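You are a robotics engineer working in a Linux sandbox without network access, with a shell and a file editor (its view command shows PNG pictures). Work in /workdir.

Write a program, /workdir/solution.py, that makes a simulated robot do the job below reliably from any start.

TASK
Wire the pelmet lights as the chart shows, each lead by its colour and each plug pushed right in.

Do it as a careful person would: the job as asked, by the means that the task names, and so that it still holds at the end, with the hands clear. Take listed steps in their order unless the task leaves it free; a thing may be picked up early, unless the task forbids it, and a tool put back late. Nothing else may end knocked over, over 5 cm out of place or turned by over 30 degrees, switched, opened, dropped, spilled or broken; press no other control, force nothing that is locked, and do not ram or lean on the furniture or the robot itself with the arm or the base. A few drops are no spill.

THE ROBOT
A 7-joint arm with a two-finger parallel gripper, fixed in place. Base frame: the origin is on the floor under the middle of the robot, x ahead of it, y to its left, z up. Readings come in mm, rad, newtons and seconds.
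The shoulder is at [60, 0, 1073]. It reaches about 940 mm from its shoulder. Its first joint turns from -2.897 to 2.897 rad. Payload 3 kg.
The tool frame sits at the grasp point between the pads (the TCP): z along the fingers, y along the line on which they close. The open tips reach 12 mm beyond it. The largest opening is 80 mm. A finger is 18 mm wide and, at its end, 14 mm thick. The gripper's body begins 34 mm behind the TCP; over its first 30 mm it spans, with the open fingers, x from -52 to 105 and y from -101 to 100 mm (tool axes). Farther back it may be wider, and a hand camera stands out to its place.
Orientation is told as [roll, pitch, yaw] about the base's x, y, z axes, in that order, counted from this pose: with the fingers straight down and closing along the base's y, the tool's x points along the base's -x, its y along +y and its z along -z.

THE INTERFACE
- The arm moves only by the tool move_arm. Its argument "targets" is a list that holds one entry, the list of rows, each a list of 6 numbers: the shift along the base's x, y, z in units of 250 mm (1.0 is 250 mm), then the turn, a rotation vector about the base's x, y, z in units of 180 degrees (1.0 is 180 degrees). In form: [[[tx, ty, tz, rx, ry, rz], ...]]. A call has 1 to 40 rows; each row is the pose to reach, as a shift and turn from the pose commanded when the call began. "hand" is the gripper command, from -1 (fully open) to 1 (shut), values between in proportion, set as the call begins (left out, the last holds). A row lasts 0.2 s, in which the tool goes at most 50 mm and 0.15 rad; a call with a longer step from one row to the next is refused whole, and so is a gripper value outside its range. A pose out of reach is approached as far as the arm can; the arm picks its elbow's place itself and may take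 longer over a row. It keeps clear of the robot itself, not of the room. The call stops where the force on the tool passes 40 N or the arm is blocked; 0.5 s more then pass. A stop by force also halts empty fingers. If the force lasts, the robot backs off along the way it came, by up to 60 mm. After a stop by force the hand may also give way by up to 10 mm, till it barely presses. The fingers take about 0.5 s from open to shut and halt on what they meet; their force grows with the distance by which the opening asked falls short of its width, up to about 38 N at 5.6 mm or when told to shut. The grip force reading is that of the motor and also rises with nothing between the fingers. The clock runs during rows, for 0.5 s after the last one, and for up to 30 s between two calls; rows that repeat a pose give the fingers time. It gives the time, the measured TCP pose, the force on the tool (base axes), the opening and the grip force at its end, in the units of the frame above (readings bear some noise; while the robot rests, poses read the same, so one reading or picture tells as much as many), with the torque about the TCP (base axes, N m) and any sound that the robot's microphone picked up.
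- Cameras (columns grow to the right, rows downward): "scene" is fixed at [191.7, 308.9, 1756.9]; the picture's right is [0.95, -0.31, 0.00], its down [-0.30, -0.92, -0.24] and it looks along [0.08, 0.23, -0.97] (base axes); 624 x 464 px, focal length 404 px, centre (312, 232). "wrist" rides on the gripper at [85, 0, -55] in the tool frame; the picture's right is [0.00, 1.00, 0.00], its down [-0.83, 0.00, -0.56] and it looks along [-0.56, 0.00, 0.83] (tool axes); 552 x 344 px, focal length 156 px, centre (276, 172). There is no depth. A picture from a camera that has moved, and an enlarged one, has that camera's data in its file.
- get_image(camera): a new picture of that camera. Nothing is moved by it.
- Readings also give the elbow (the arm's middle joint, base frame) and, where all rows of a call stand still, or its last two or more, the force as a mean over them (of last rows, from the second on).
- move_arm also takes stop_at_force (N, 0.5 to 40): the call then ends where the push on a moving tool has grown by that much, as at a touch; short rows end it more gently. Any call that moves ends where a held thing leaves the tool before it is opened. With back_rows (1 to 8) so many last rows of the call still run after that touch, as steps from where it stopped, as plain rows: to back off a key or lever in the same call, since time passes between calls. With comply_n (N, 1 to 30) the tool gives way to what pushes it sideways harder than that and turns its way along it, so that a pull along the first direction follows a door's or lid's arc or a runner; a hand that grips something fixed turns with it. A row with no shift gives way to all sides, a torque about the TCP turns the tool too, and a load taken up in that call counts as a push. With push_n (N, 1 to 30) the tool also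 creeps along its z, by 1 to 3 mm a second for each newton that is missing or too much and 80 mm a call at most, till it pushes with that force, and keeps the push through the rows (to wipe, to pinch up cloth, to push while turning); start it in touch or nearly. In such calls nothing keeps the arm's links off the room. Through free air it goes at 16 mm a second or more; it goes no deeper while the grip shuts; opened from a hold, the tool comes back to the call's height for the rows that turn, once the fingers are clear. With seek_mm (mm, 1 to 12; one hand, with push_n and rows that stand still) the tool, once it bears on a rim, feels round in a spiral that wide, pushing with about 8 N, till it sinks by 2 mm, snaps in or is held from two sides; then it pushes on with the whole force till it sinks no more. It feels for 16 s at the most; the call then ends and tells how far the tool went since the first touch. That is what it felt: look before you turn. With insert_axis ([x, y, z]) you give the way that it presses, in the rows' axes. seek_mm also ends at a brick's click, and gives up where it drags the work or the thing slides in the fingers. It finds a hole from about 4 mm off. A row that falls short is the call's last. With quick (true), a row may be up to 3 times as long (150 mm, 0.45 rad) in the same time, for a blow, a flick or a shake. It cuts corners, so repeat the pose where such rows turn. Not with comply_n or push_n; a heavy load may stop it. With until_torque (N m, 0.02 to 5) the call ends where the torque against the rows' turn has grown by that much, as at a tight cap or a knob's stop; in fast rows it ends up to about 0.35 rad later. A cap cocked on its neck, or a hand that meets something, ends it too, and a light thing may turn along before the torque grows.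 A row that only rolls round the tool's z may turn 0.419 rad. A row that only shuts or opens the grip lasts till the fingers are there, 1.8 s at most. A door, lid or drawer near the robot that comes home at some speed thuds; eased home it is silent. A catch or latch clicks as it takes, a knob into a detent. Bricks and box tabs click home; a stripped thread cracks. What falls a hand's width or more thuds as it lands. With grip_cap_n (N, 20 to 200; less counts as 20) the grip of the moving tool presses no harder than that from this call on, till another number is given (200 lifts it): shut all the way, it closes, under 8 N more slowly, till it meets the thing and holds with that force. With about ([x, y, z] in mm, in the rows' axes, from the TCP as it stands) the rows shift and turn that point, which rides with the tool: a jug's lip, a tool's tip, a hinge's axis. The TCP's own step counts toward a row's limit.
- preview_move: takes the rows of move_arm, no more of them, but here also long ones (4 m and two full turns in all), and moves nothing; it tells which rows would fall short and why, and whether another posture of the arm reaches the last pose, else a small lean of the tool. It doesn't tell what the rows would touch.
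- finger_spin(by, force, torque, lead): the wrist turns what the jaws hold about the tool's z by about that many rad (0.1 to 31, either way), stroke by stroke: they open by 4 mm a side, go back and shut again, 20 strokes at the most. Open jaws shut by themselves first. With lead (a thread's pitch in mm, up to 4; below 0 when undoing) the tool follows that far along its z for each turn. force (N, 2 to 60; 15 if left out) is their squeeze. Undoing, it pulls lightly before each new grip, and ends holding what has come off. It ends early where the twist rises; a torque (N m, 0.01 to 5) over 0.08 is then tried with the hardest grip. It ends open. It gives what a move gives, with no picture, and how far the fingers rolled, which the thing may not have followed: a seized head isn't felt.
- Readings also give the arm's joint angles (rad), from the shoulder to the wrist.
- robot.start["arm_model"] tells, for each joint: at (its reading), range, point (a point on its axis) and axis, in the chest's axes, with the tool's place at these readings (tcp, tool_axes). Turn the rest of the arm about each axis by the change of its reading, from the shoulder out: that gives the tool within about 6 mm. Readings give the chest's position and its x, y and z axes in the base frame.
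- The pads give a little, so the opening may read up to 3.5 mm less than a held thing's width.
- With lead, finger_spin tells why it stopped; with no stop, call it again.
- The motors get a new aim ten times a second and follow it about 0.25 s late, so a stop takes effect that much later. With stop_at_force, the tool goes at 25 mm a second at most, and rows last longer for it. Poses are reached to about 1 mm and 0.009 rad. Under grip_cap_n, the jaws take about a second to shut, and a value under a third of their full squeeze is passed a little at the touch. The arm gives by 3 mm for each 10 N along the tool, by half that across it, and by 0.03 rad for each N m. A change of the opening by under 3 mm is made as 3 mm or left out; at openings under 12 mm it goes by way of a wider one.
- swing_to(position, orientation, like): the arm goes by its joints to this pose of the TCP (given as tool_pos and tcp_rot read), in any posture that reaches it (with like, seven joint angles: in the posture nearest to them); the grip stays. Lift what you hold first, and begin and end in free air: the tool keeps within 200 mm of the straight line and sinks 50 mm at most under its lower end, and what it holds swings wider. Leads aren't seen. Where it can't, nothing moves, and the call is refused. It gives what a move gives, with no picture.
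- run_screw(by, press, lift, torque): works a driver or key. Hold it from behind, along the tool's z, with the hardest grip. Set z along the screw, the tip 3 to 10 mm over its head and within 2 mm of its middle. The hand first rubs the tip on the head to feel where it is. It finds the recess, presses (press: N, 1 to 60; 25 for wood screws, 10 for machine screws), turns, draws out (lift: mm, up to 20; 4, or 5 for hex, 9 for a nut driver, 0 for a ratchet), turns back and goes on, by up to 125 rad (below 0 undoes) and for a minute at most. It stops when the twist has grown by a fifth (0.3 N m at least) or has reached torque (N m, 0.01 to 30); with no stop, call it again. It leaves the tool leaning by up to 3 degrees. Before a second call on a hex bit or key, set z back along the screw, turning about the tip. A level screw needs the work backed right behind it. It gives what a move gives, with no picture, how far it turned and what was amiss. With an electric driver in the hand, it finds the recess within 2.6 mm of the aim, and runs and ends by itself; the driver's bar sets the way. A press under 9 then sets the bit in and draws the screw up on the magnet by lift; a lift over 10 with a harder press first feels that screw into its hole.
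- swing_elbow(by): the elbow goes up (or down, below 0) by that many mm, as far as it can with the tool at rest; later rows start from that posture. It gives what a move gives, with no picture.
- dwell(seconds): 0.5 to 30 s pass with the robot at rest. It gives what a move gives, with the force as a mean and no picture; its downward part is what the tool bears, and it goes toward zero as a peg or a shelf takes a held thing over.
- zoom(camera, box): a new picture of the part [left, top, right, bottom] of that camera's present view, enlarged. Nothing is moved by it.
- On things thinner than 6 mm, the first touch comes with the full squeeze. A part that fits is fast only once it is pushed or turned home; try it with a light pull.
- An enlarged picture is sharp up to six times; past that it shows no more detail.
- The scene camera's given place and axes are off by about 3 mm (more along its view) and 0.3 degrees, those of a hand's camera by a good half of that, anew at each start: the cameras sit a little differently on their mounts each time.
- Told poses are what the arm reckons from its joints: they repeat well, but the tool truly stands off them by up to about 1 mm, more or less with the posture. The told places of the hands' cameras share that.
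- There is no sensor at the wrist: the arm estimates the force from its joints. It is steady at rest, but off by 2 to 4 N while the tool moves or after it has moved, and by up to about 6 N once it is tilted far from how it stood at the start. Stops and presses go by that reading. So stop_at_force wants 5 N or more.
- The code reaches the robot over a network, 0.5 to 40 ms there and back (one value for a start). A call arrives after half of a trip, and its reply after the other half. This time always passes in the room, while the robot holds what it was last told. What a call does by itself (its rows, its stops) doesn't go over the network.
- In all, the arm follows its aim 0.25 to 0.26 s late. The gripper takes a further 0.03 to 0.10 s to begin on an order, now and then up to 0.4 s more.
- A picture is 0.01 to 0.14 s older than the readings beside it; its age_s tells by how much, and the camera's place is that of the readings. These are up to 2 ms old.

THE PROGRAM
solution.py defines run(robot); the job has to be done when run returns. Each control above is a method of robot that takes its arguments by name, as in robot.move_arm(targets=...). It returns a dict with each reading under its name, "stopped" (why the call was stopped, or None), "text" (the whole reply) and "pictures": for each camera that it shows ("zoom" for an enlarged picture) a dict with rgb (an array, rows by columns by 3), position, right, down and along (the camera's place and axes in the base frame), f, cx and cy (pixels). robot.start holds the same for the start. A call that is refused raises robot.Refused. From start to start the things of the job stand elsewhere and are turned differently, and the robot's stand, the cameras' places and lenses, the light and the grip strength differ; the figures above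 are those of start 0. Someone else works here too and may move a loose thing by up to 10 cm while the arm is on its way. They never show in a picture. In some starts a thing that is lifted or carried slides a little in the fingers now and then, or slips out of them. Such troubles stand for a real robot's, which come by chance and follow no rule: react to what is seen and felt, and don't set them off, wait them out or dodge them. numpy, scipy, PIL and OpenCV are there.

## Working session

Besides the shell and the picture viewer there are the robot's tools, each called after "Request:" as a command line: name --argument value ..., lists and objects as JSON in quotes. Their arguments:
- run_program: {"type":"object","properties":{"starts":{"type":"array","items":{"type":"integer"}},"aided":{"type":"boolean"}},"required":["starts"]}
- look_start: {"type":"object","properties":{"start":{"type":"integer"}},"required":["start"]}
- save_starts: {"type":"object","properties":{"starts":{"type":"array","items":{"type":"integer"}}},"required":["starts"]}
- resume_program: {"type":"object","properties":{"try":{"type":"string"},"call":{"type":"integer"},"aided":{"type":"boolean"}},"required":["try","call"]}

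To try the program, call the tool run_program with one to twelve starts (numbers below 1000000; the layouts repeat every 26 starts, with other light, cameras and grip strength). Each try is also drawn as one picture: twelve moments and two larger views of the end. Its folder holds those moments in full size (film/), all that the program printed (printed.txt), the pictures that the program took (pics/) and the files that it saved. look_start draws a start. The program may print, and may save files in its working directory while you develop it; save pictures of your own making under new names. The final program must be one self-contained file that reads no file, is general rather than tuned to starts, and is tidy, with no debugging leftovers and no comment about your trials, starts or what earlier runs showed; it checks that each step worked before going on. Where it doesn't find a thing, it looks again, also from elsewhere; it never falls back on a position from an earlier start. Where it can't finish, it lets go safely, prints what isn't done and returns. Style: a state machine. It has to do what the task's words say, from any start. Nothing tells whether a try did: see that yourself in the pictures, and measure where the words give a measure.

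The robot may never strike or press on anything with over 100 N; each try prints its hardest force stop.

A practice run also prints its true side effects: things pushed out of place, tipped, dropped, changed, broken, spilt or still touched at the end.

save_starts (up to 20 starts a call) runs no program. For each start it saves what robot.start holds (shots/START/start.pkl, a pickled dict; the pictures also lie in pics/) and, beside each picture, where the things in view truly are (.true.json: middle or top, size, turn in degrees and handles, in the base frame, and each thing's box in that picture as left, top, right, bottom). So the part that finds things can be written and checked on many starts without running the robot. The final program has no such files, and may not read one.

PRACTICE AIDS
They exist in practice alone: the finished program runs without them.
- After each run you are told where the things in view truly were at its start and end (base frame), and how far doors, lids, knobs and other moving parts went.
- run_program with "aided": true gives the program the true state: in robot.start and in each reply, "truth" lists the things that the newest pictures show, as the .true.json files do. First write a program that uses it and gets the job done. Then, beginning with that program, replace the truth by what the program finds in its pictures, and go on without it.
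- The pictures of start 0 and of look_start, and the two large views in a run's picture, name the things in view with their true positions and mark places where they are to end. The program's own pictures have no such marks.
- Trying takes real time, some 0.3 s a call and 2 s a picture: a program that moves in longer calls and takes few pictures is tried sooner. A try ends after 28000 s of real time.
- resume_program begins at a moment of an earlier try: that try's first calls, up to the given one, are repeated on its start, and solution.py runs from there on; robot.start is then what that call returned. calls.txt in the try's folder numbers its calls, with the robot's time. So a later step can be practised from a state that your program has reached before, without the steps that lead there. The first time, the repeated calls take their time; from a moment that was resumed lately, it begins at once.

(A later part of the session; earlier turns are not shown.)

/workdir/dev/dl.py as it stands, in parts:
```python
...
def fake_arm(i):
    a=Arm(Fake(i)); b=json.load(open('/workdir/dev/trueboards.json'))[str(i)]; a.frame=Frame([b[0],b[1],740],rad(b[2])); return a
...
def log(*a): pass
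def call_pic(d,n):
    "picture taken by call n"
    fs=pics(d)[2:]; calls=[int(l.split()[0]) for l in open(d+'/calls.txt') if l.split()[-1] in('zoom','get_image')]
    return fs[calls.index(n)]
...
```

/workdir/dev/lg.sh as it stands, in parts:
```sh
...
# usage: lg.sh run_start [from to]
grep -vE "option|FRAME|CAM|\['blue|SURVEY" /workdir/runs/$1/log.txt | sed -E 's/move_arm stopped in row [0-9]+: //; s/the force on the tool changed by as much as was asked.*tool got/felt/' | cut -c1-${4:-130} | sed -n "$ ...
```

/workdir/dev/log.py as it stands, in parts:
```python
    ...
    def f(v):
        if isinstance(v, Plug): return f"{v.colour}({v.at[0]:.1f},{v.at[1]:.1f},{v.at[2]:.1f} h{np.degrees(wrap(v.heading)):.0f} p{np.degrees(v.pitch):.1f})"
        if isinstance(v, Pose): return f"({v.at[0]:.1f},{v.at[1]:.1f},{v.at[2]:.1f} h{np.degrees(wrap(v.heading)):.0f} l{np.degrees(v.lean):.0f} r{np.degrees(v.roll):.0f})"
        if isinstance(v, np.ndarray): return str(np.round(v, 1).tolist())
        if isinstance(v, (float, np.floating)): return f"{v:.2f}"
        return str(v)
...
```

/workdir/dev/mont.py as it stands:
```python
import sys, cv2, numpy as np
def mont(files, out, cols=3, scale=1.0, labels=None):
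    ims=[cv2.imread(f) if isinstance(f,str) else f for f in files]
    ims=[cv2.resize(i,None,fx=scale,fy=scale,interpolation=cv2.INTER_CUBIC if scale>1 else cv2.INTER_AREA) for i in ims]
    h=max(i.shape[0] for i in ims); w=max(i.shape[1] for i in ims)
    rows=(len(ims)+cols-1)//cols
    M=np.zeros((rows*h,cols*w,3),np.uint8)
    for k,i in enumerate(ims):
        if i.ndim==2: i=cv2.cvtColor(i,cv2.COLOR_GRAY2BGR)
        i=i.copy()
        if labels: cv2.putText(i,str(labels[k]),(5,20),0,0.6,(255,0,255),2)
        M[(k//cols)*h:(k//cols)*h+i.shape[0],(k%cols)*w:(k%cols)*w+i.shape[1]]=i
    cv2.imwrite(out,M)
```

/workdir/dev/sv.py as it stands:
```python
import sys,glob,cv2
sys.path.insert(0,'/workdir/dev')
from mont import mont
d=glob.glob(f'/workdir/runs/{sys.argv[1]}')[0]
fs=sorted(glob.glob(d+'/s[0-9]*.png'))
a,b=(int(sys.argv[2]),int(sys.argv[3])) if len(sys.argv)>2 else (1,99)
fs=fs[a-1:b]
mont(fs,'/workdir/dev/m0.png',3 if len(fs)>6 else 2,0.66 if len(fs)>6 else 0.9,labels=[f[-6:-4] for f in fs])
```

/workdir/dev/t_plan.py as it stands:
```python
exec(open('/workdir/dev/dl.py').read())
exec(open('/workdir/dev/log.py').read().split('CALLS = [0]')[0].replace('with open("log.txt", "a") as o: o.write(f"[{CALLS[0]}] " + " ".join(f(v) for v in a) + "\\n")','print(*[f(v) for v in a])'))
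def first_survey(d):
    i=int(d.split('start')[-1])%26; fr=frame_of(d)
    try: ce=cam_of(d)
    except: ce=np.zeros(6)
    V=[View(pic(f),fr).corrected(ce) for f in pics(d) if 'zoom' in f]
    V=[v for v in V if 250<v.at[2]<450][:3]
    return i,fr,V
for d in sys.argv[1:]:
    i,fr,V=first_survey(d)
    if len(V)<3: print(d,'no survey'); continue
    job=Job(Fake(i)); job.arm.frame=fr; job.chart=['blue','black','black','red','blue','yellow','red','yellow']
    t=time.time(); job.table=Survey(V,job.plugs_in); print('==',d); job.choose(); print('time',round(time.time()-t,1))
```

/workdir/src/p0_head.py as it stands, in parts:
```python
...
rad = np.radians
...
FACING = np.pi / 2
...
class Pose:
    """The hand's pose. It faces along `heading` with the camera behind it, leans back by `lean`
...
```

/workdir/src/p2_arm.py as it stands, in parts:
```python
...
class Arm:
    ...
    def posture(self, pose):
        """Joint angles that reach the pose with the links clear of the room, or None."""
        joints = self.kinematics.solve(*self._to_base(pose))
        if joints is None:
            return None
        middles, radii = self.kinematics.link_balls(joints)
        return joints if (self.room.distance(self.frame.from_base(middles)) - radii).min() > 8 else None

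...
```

View /workdir/dev/m0.png

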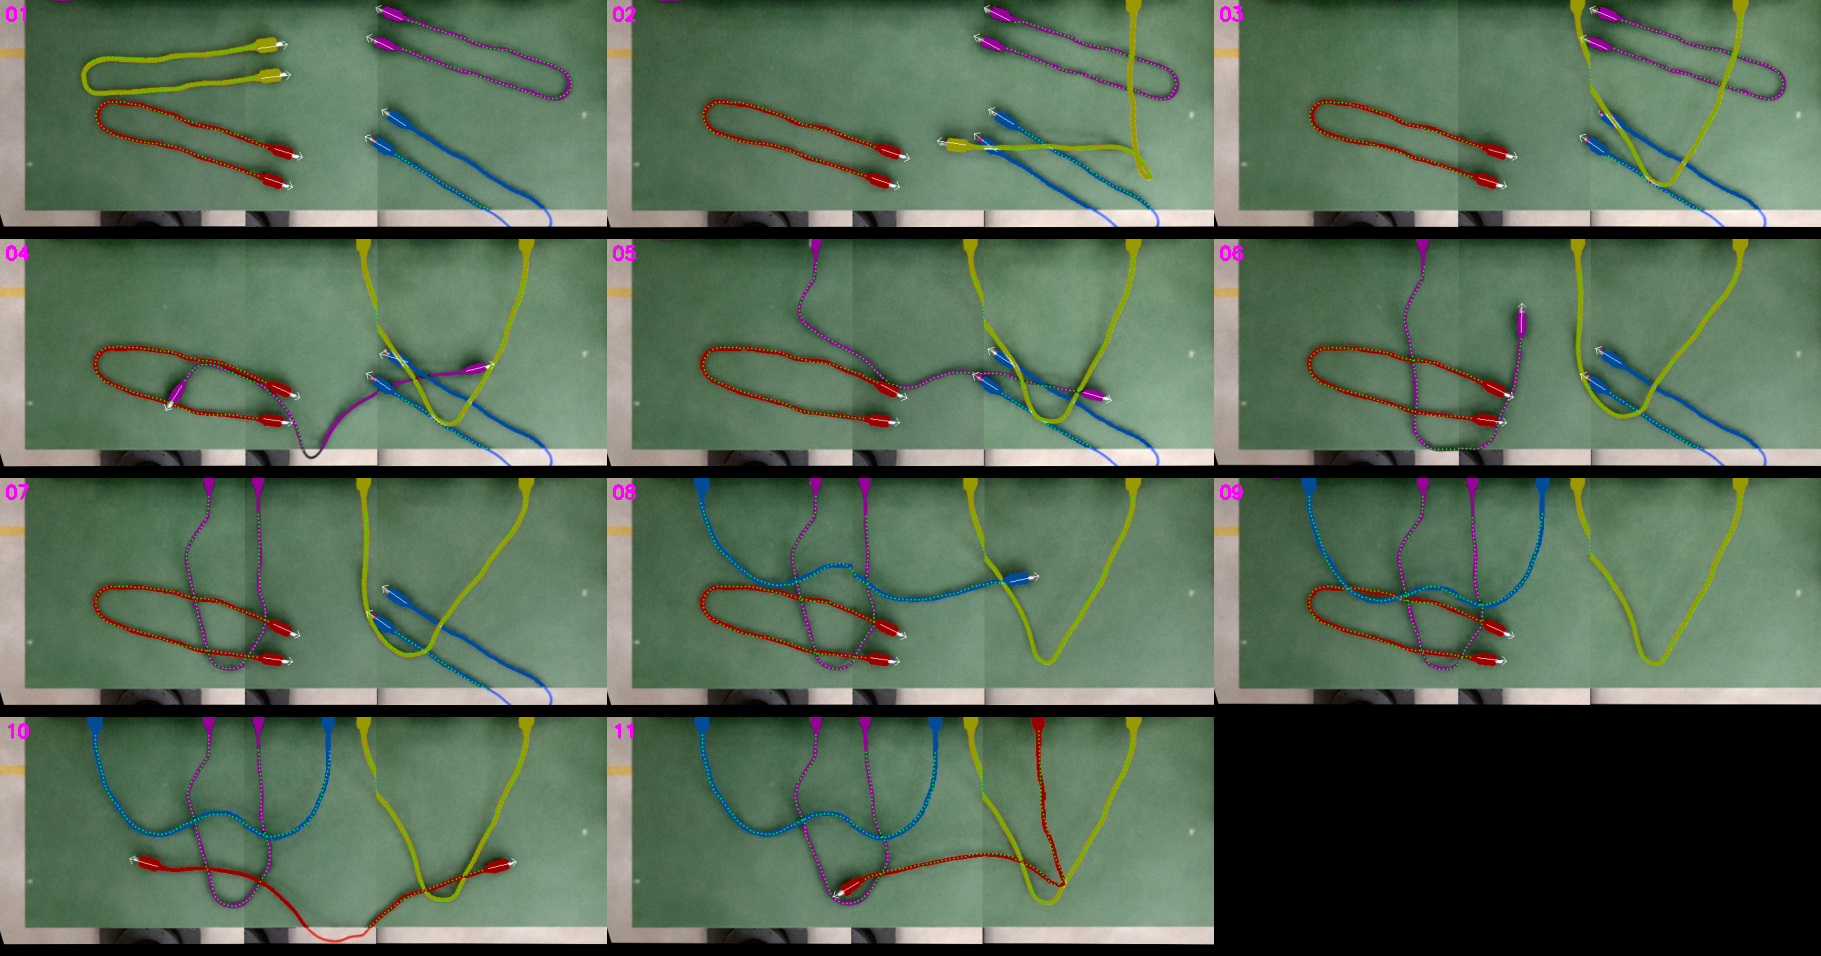

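```bash
cd /workdir && for s in 13 15 18; do echo "== $s"; grep -E "held|truth|pressed|TROUBLE|STRAIGHTEN" runs/015_start$s/log.txt | sed -E 's/\] \[-?[0-9.]+, .*$/]/' | cut -c1-90 | awk '{printf "%s | ", $0} /pressed.*True|TROUBLE/{print ""}' | cut -c1-420; done; cat > dev/held.py <<'E'
exec(open('/workdir/dev/dl.py').read())
fs=[];lb=[]
for d in sys.argv[3:]:
  for d in sorted(glob.glob('/workdir/runs/'+d)):
    for l in open(d+'/log.txt'):
        m=re.match(r'\[(\d+)\] '+sys.argv[1]+r' ('+sys.argv[2]+r')\((.*)\)',l)
        if m:
            try: fs.append(call_pic(d,int(m.group(1)))); lb.append(d[-2:]+' '+m.group(3))
            except Exception as e: print(e)
mont(fs[:15],'/workdir/dev/m0.png',5,0.6,labels=lb)
E
python3 dev/held.py held 'black|yellow' '015_*'
```

```text
== 13
[31] held yellow(5.0,0.0,-8.5 h0 p-1.0) 0.39 13.30 | [31]    truth [2.1, 0.8, -10.8] | [33] pressed 22 True [0.2, 12.8, 0.9] | 
[52] held yellow(5.0,0.0,-3.3 h0 p-7.0) 0.51 13.70 | [52]    truth [-0.9, 0.6, -4.8] | [54] pressed 22 False [0.4, 5.5, -0.8] | [55] pressed 33 False [0.4, 5.7, -1.3] | [57] held yellow(5.0,0.0,-3.3 h0 p-7.0) 0.46 13.70 | [57]    truth [-0.8, 1.2, -5.0] | [59] pressed 22 False [-0.3, 5.7, -2.7] | [60] pressed 33 False [-0.0, 5.6, -3.2] | [62] held yellow(5.0,0.0,-3.3 h0 p-7.0) 0.46 13.70 | [62]    truth [-0.4, 1.1, -
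[104] held black(5.0,0.0,-8.1 h0 p-1.2) 0.42 13.30 | [104]    truth [-0.4, 0.6, -9.9] | [106] pressed 22 True [0.5, 14.0, 0.5] | 
[143] held black(5.0,0.0,-8.0 h0 p-1.5) 0.41 13.30 | [143]    truth [2.9, 1.0, -9.7] | [145] pressed 22 True [0.2, 11.5, 0.6] | 
[164] held blue(5.0,0.0,-7.8 h0 p-1.2) 0.37 13.30 | [164]    truth [0.5, 0.6, -9.2] | [166] pressed 22 True [-0.4, 13.0, 0.5] | 
[185] held blue(5.0,0.0,-8.0 h0 p-16.7) 0.46 13.30 | [185]    truth [2.8, 0.5, -6.7] | [187] pressed 22 False [0.0, 3.1, -1.8] | [188] pressed 33 False [0.9, 3.4, -1.8] | [190] held blue(5.0,0.0,-7.1 h0 p-21.5) 0.38 13.30 | [190]    truth [1.4, 0.7, -6.6] | [192] pressed 22 False [-0.3, 3.0, -1.8] | [193] pressed 33 False [0.4, 3.2, -2.3] | [195] held blue(5.0,0.0,-5.0 h0 p-1.2) 0.38 13.30 | [195]    truth [1.6, 1.1,
[237] held red(5.0,0.0,-8.6 h0 p-2.2) 0.43 13.00 | [237]    truth [4.6, 0.6, -11.6] | [239] pressed 22 True [0.3, 10.9, 1.9] | 
== 15
[32] held black(5.0,0.0,-7.8 h0 p-2.0) 0.38 13.30 | [32]    truth [3.0, 0.1, -9.5] | [34] pressed 22 True [-1.0, 11.0, 0.5] | 
[36] STRAIGHTEN [-1.464, -0.728, 2.402, 2.094, 1.585, 0.284, -1.117] | [64] TROUBLE the black plug is not where it was seen | 
[74] TROUBLE the black plug is not where it was seen | 
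[84] TROUBLE the black plug is not where it was seen | 
[139] held black(5.0,0.0,-7.7 h0 p0.5) 0.37 13.30 | [139]    truth [0.5, -0.5, -8.9] | [141] pressed 22 False [-2.0, 11.7, 0.6] | [142] pressed 33 True [-1.6, 13.7, 0.2] | 
[144] STRAIGHTEN [2.642, -1.127, -1.977, 2.077, -1.707, 0.71, 0.878] | [184] held blue(5.0,0.0,-7.8 h0 p-0.2) 0.32 13.30 | [184]    truth [2.8, -0.4, -9.6] | [186] pressed 22 True [-1.4, 11.9, 1.2] | 
[205] held blue(5.0,0.0,-6.7 h0 p0.3) 0.43 13.30 | [205]    truth [-0.7, -0.4, -7.7] | [207] pressed 22 False [1.5, 5.9, -0.8] | [208] pressed 33 False [1.1, 5.9, -1.1] | [210] held blue(5.0,0.0,-6.7 h0 p-0.2) 0.48 13.30 | [210]    truth [-1.4, -0.6, -7.7] | [212] pressed 22 True [-1.6, 15.4, 0.3] | 
[214] STRAIGHTEN [2.595, -1.037, -2.107, 2.014, -1.578, 0.525, 0.688] | [254] held red(5.0,0.0,-7.5 h0 p1.2) 0.36 13.30 | [254]    truth [2.1, 0.3, -9.3] | [256] pressed 22 True [-1.0, 12.8, 1.3] | 
[275] held red(5.0,0.0,-5.3 h0 p2.8) 0.39 13.30 | [275]    truth [3.6, -0.3, -9.0] | [277] pressed 22 False [1.3, 1.9, -2.2] | [278] pressed 33 False [2.0, 2.0, -1.3] | [280] held red(5.0,0.0,-6.2 h0 p-1.5) 0.44 13.30 | [280]    truth [3.4, 0.6, -9.2] | [282] pressed 22 False [-1.6, 1.7, -2.6] | [283] pressed 33 False [-1.4, 1.8, -3.8] | [285] held red(5.0,0.0,-6.2 h0 p-1.0) 0.49 13.30 | [285]    truth [2.9, 0.1, -9.
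[303] TROUBLE the arm fell short | 
== 18
[49] held blue(5.0,0.0,-8.0 h0 p0.2) 0.31 13.30 | [49]    truth [2.0, 0.2, -8.9] | [51] pressed 22 True [-0.3, 14.4, 0.7] | 
[70] held blue(5.0,0.0,-7.0 h0 p-1.0) 0.38 13.30 | [70]    truth [2.3, 0.5, -8.5] | [72] pressed 22 True [-0.3, 13.6, 0.4] | 
[92] held black(5.0,0.0,-6.2 h0 p-1.8) 0.33 13.30 | [92]    truth [3.6, -0.1, -7.5] | [94] pressed 22 False [-0.2, 10.4, -0.2] | [95] pressed 33 True [-0.3, 12.2, -0.3] | 
[114] held black(5.0,0.0,-7.7 h0 p-2.0) 0.27 13.30 | [114]    truth [2.5, -0.3, -8.7] | [116] pressed 22 True [-0.2, 13.5, 0.3] | 
[166] TROUBLE the yellow plug is not where it was seen | 
[186] held red(5.0,0.0,-5.3 h0 p19.2) 0.42 13.30 | [186]    truth [0.2, 0.5, -8.1] | [188] pressed 22 False [0.5, 6.2, -1.3] | [189] pressed 33 False [0.7, 6.3, -1.7] | [191] held red(5.0,0.0,-5.1 h0 p18.7) 0.42 13.30 | [191]    truth [-0.3, 0.2, -7.3] | [193] pressed 22 False [0.3, 6.6, -2.5] | [194] pressed 33 False [2.3, 6.6, -3.3] | [196] held red(5.0,0.0,-5.3 h0 p19.0) 0.42 13.30 | [196]    truth [-0.8, 0.5, -7.
[221] held red(5.0,0.0,-6.3 h0 p4.2) 0.26 13.30 | [221]    truth [2.0, -0.1, -8.4] | [223] pressed 22 True [-0.3, 14.4, 1.0] | 
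[242] held red(5.0,0.0,-6.7 h0 p-1.5) 0.40 13.30 | [242]    truth [2.7, 0.1, -8.0] | [244] pressed 22 False [-0.2, 10.2, -0.4] | 
```

View /workdir/dev/m0.png

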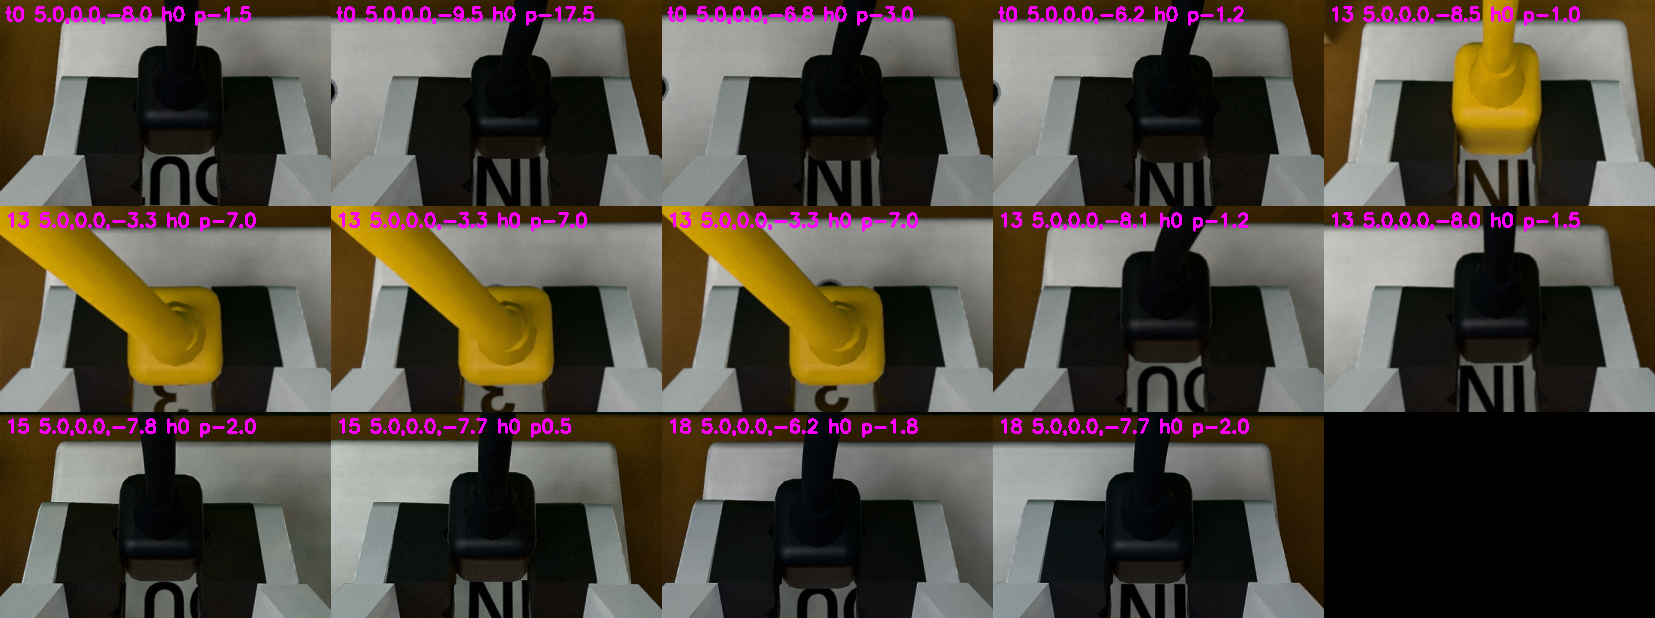

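```bash
cd /workdir && cat > dev/t_sing.py <<'E'
exec(open('/workdir/dev/dl.py').read())
for i in (0,25):
  a=fake_arm(i); print(i)
  for z in (280,450,640):
    row=[]
    for x in (-300,-100,100,300):
        s=''
        for lean in (-20,0,20,40,60):
            q=a.posture(Pose(np.array([x,-170,z*1.]),FACING,rad(lean))); s+='   - ' if q is None else f'{q[1]:5.1f}'
        row.append(s)
    print('  ',z,' |'.join(row))
E
python3 dev/t_sing.py; python3 - <<'E'
import sys,glob; sys.path.insert(0,'/workdir/dev')
from mont import mont
fs=sorted(glob.glob('/workdir/runs/015_start13/c*.jpg'))[:6]+sorted(glob.glob('/workdir/runs/015_start15/c*.jpg'))[:3]
mont(fs,'/workdir/dev/m0.png',3,0.95,labels=[f[-18:-4] for f in fs])
E
grep -E "spot|PLAN" runs/015_start13/log.txt | cut -c1-120
```

```text
0
   280   0.0 -0.2 -0.3 -0.3   -  |  0.1 -0.1 -0.2 -0.2 -0.2 |  0.3  0.2  0.1  0.0  0.1 |  0.9  0.6  0.5  0.5  0.5
   450  -0.1 -0.3 -0.5 -0.6 -0.6 |  0.0 -0.2 -0.4 -0.5 -0.6 |  0.3  0.1 -0.1 -0.2 -0.2 |   -    -   0.5  0.3  0.3
   640   0.2 -0.2 -0.4 -0.6 -0.7 |   -  -0.1 -0.3 -0.5 -0.6 |   -    -   0.0 -0.1 -0.3 |   -    -    -    -   0.3
25
   280  -0.3 -0.5 -0.7   -    -  | -0.2 -0.4 -0.5 -0.6 -0.6 |  0.1 -0.0 -0.1 -0.1 -0.1 |  0.6  0.4  0.3  0.3  0.3
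   450  -0.4 -0.6 -0.8 -1.0   -  | -0.3 -0.5 -0.7 -0.8 -0.9 |  0.0 -0.1 -0.3 -0.4 -0.4 |  0.6  0.4  0.2  0.2  0.1
   640  -0.2 -0.5 -0.7 -0.9 -1.1 | -0.1 -0.4 -0.6 -0.8 -0.9 |  0.3  0.0 -0.2 -0.3 -0.4 |   -    -    -   0.3  0.1
[20] spot [-40.0, -155.0, 7.0] 0.63
[20] PLAN yellow (-64.3,-106.9,16.5 h18 l25 r0) slack 0.00 twist 12.00 False to 7
[41] PLAN yellow (64.2,-204.6,16.5 h-164 l25 r0) slack 0.00 twist 24.00 False to 5
[72] spot [380.0, -190.0, 7.0] 0.00 hang 537.00 shift False
[72] PLAN black (173.6,-75.0,16.3 h139 l25 r0) slack 66.00 twist -20.00 False to None
[92] spot [360.0, -200.0, 7.0] 0.91
[92] PLAN black (-201.0,-217.9,16.5 h-111 l25 r0) slack 0.00 twist 12.00 False to 1
[114] spot [-20.0, -90.0, 7.0] 90.00 hang 192.00 shift False
[114] PLAN black (78.0,-191.2,13.5 h-2 l0 r0) slack 192.00 twist 0.00 False to None
[132] PLAN black (-4.7,-121.1,16.5 h90 l25 r0) slack 0.00 twist 0.00 False to 2
[153] spot [180.0, -155.0, 7.0] 0.85
[153] PLAN blue (137.7,-172.6,16.5 h146 l25 r0) slack 0.00 twist 0.00 False to 0
[174] PLAN blue (149.9,-145.2,16.5 h23 l25 r0) slack 0.00 twist 12.00 False to 4
[205] spot [360.0, -210.0, 7.0] 0.00 hang 603.00 shift False
[205] PLAN red (-57.0,-262.5,13.7 h-8 l0 r0) slack 0.00 twist 0.00 False to None
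[225] spot [-320.0, -230.0, 7.0] 0.90
[225] PLAN red (278.3,-216.2,16.5 h13 l25 r0) slack 0.00 twist 0.00 False to 6
[247] spot [360.0, -190.0, 7.0] 345.00 hang 90.00 shift False
[247] PLAN red (-15.7,-216.7,13.5 h-169 l0 r0) slack 90.00 twist 0.00 False to None
```

View /workdir/dev/m0.png

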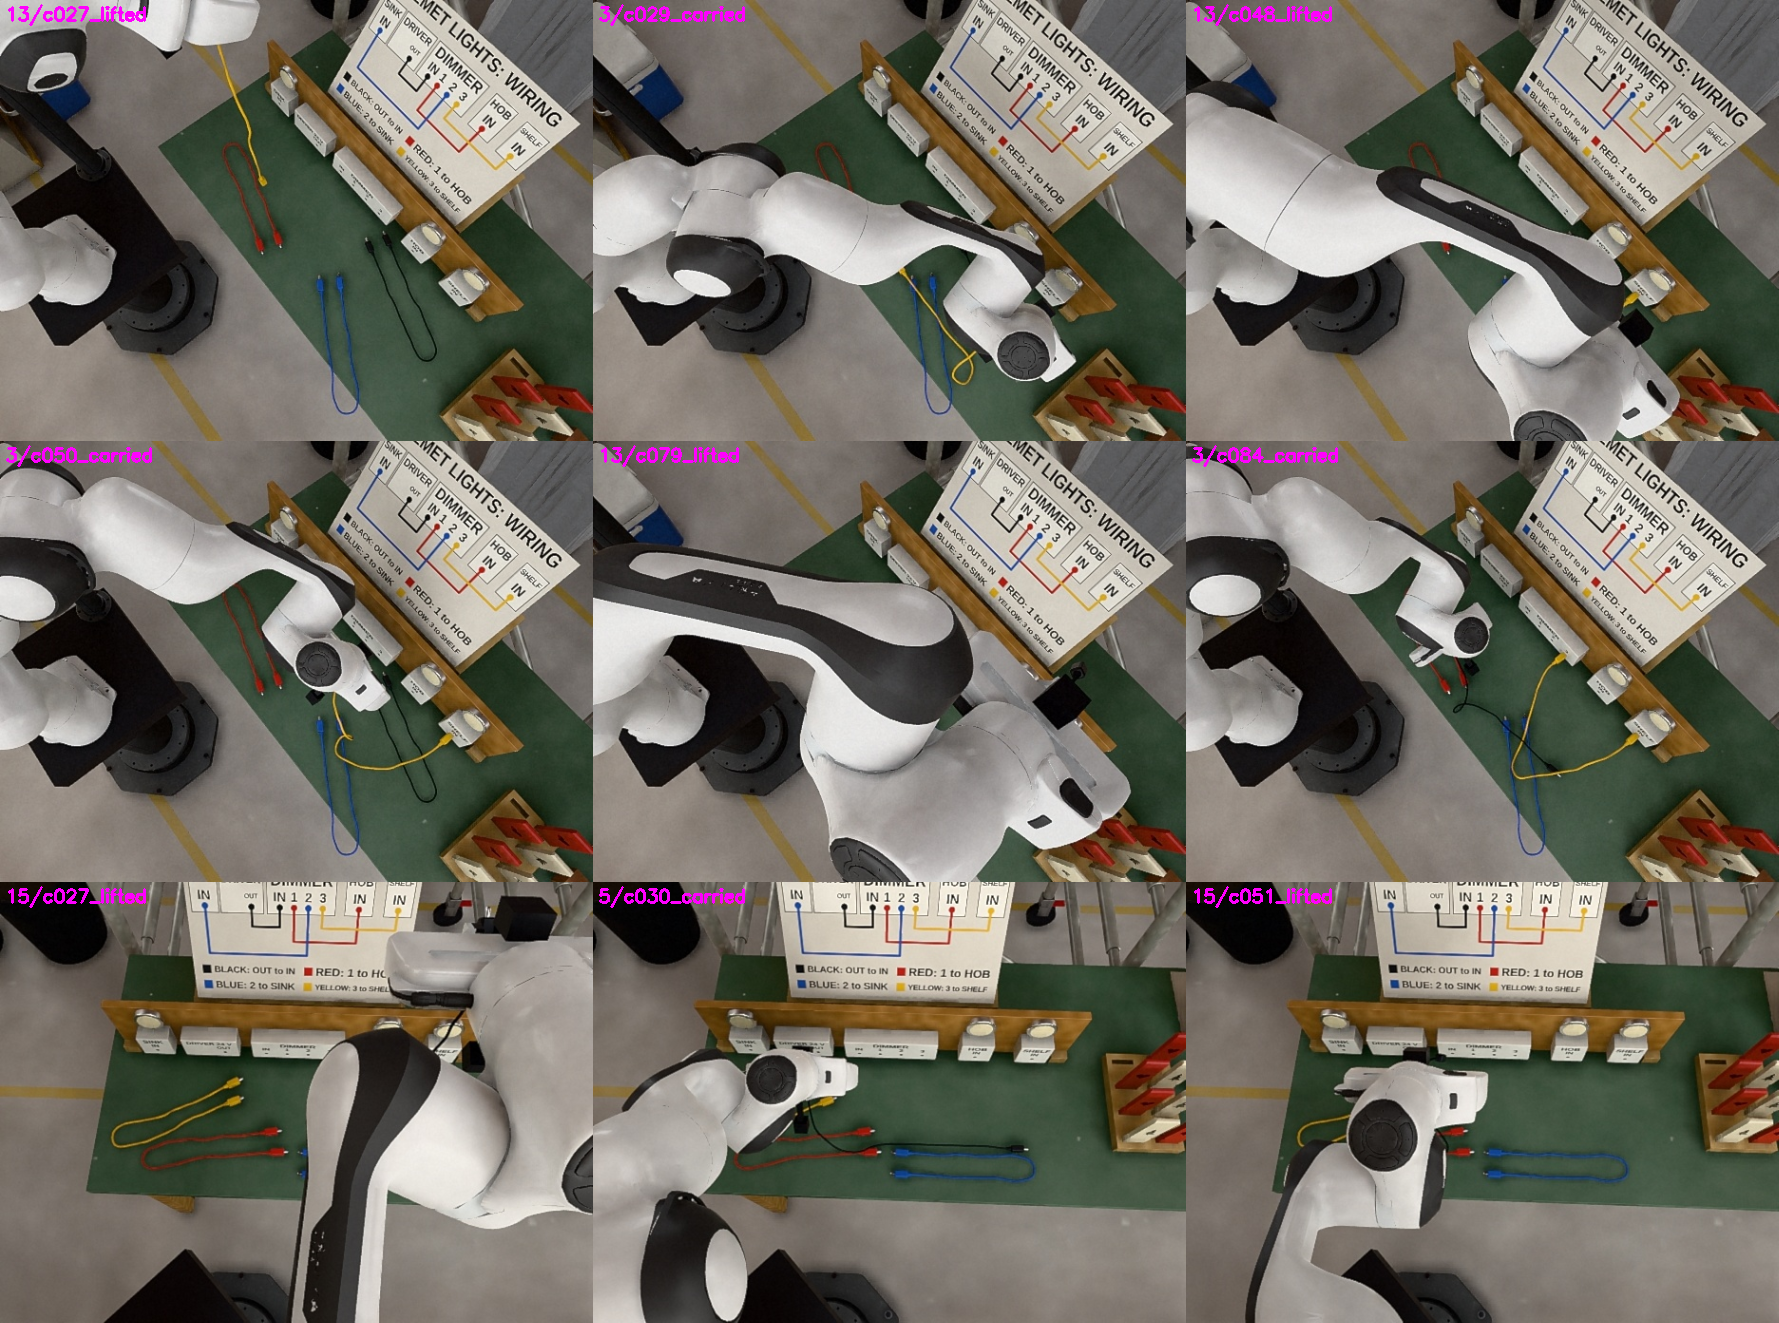

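```bash
cd /workdir && python3 -m cProfile -s cumtime dev/t_plan.py runs/010_start{14,20} runs/012_start0 2>&1 | grep -vE "^option|importlib|frozen" | head -48 | cut -c1-130; python3 dev/sv.py 015_start15
```

```text
== runs/010_start14
spot [340.0, -210.0, 7.0] 0.00 hang 453.00 shift False
PLAN yellow (-275.9,-92.6,16.3 h34 l25 r0) slack 150.00 twist 0.00 False to None
time 15.1
== runs/010_start20
spot [-40.0, -130.0, 7.0] 45.00 hang 0.00 shift True
PLAN yellow (-103.6,-79.6,16.5 h133 l25 r0) slack 0.00 twist -35.00 True to None
time 17.8
== runs/012_start0
spot [360.0, -170.0, 7.0] 0.90
PLAN black (81.5,-113.8,16.5 h167 l25 r0) slack 0.00 twist 0.00 False to 1
time 14.2
         18337370 function calls (18321099 primitive calls) in 49.367 seconds

   Ordered by: cumulative time

   ncalls  tottime  percall  cumtime  percall filename:lineno(function)
    517/1    0.024    0.000   49.427   49.427 {built-in method builtins.exec}
        1    0.001    0.001   49.427   49.427 t_plan.py:1(<module>)
        3    0.001    0.000   43.779   14.593 <string>:1318(choose)
  114/111    0.000    0.000   41.121    0.370 {built-in method builtins.next}
      375    0.000    0.000   38.792    0.103 <string>:986(_workable)
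      508    0.007    0.000   38.499    0.076 <string>:287(way_is_clear)
       24    0.000    0.000   38.443    1.602 <string>:995(grip_to_plug_in)
       54    0.009    0.000   38.381    0.711 <string>:294(way_to)
       34    0.000    0.000   38.325    1.127 <string>:998(<genexpr>)
     1184    0.007    0.000   38.260    0.032 {built-in method builtins.all}
    24396    0.408    0.000   26.022    0.001 <string>:174(hand_clearance)
    28471    7.448    0.000   25.157    0.001 <string>:167(distance)
    23838    0.023    0.000   25.125    0.001 <string>:291(<genexpr>)
   448436   17.590    0.000   17.590    0.000 {method 'reduce' of 'numpy.ufunc' objects}
     4575    0.027    0.000   13.317    0.003 <string>:276(posture)
     4891    0.008    0.000   12.722    0.003 <string>:292(<genexpr>)
     4575    2.203    0.000   12.667    0.003 <string>:208(solve)
    80174    0.041    0.000   11.641    0.000 {method 'max' of 'numpy.ndarray' objects}
    80174    0.025    0.000   11.600    0.000 _methods.py:41(_amax)
    54827    0.712    0.000    5.332    0.000 _linalg.py:2623(norm)
    56754    3.069    0.000    3.452    0.000 <string>:190(forward)
        3    0.010    0.003    3.339    1.113 <string>:732(__init__)
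        6    0.001    0.000    2.794    0.466 <string>:1340(<genexpr>)
       12    0.000    0.000    2.460    0.205 <string>:829(courses)
       94    0.175    0.002    2.459    0.026 <string>:801(trace)
        2    0.000    0.000    2.392    1.196 <string>:1069(plan_to_move)
       12    0.008    0.001    1.948    0.162 <string>:777(_find_plugs)
    49096    0.538    0.000    1.879    0.000 numeric.py:1556(cross)
        3    0.005    0.002    1.868    0.623 t_plan.py:3(first_survey)
      306    0.005    0.000    1.845    0.006 <string>:5(pic)
      306    1.650    0.005    1.650    0.005 {imread}
```

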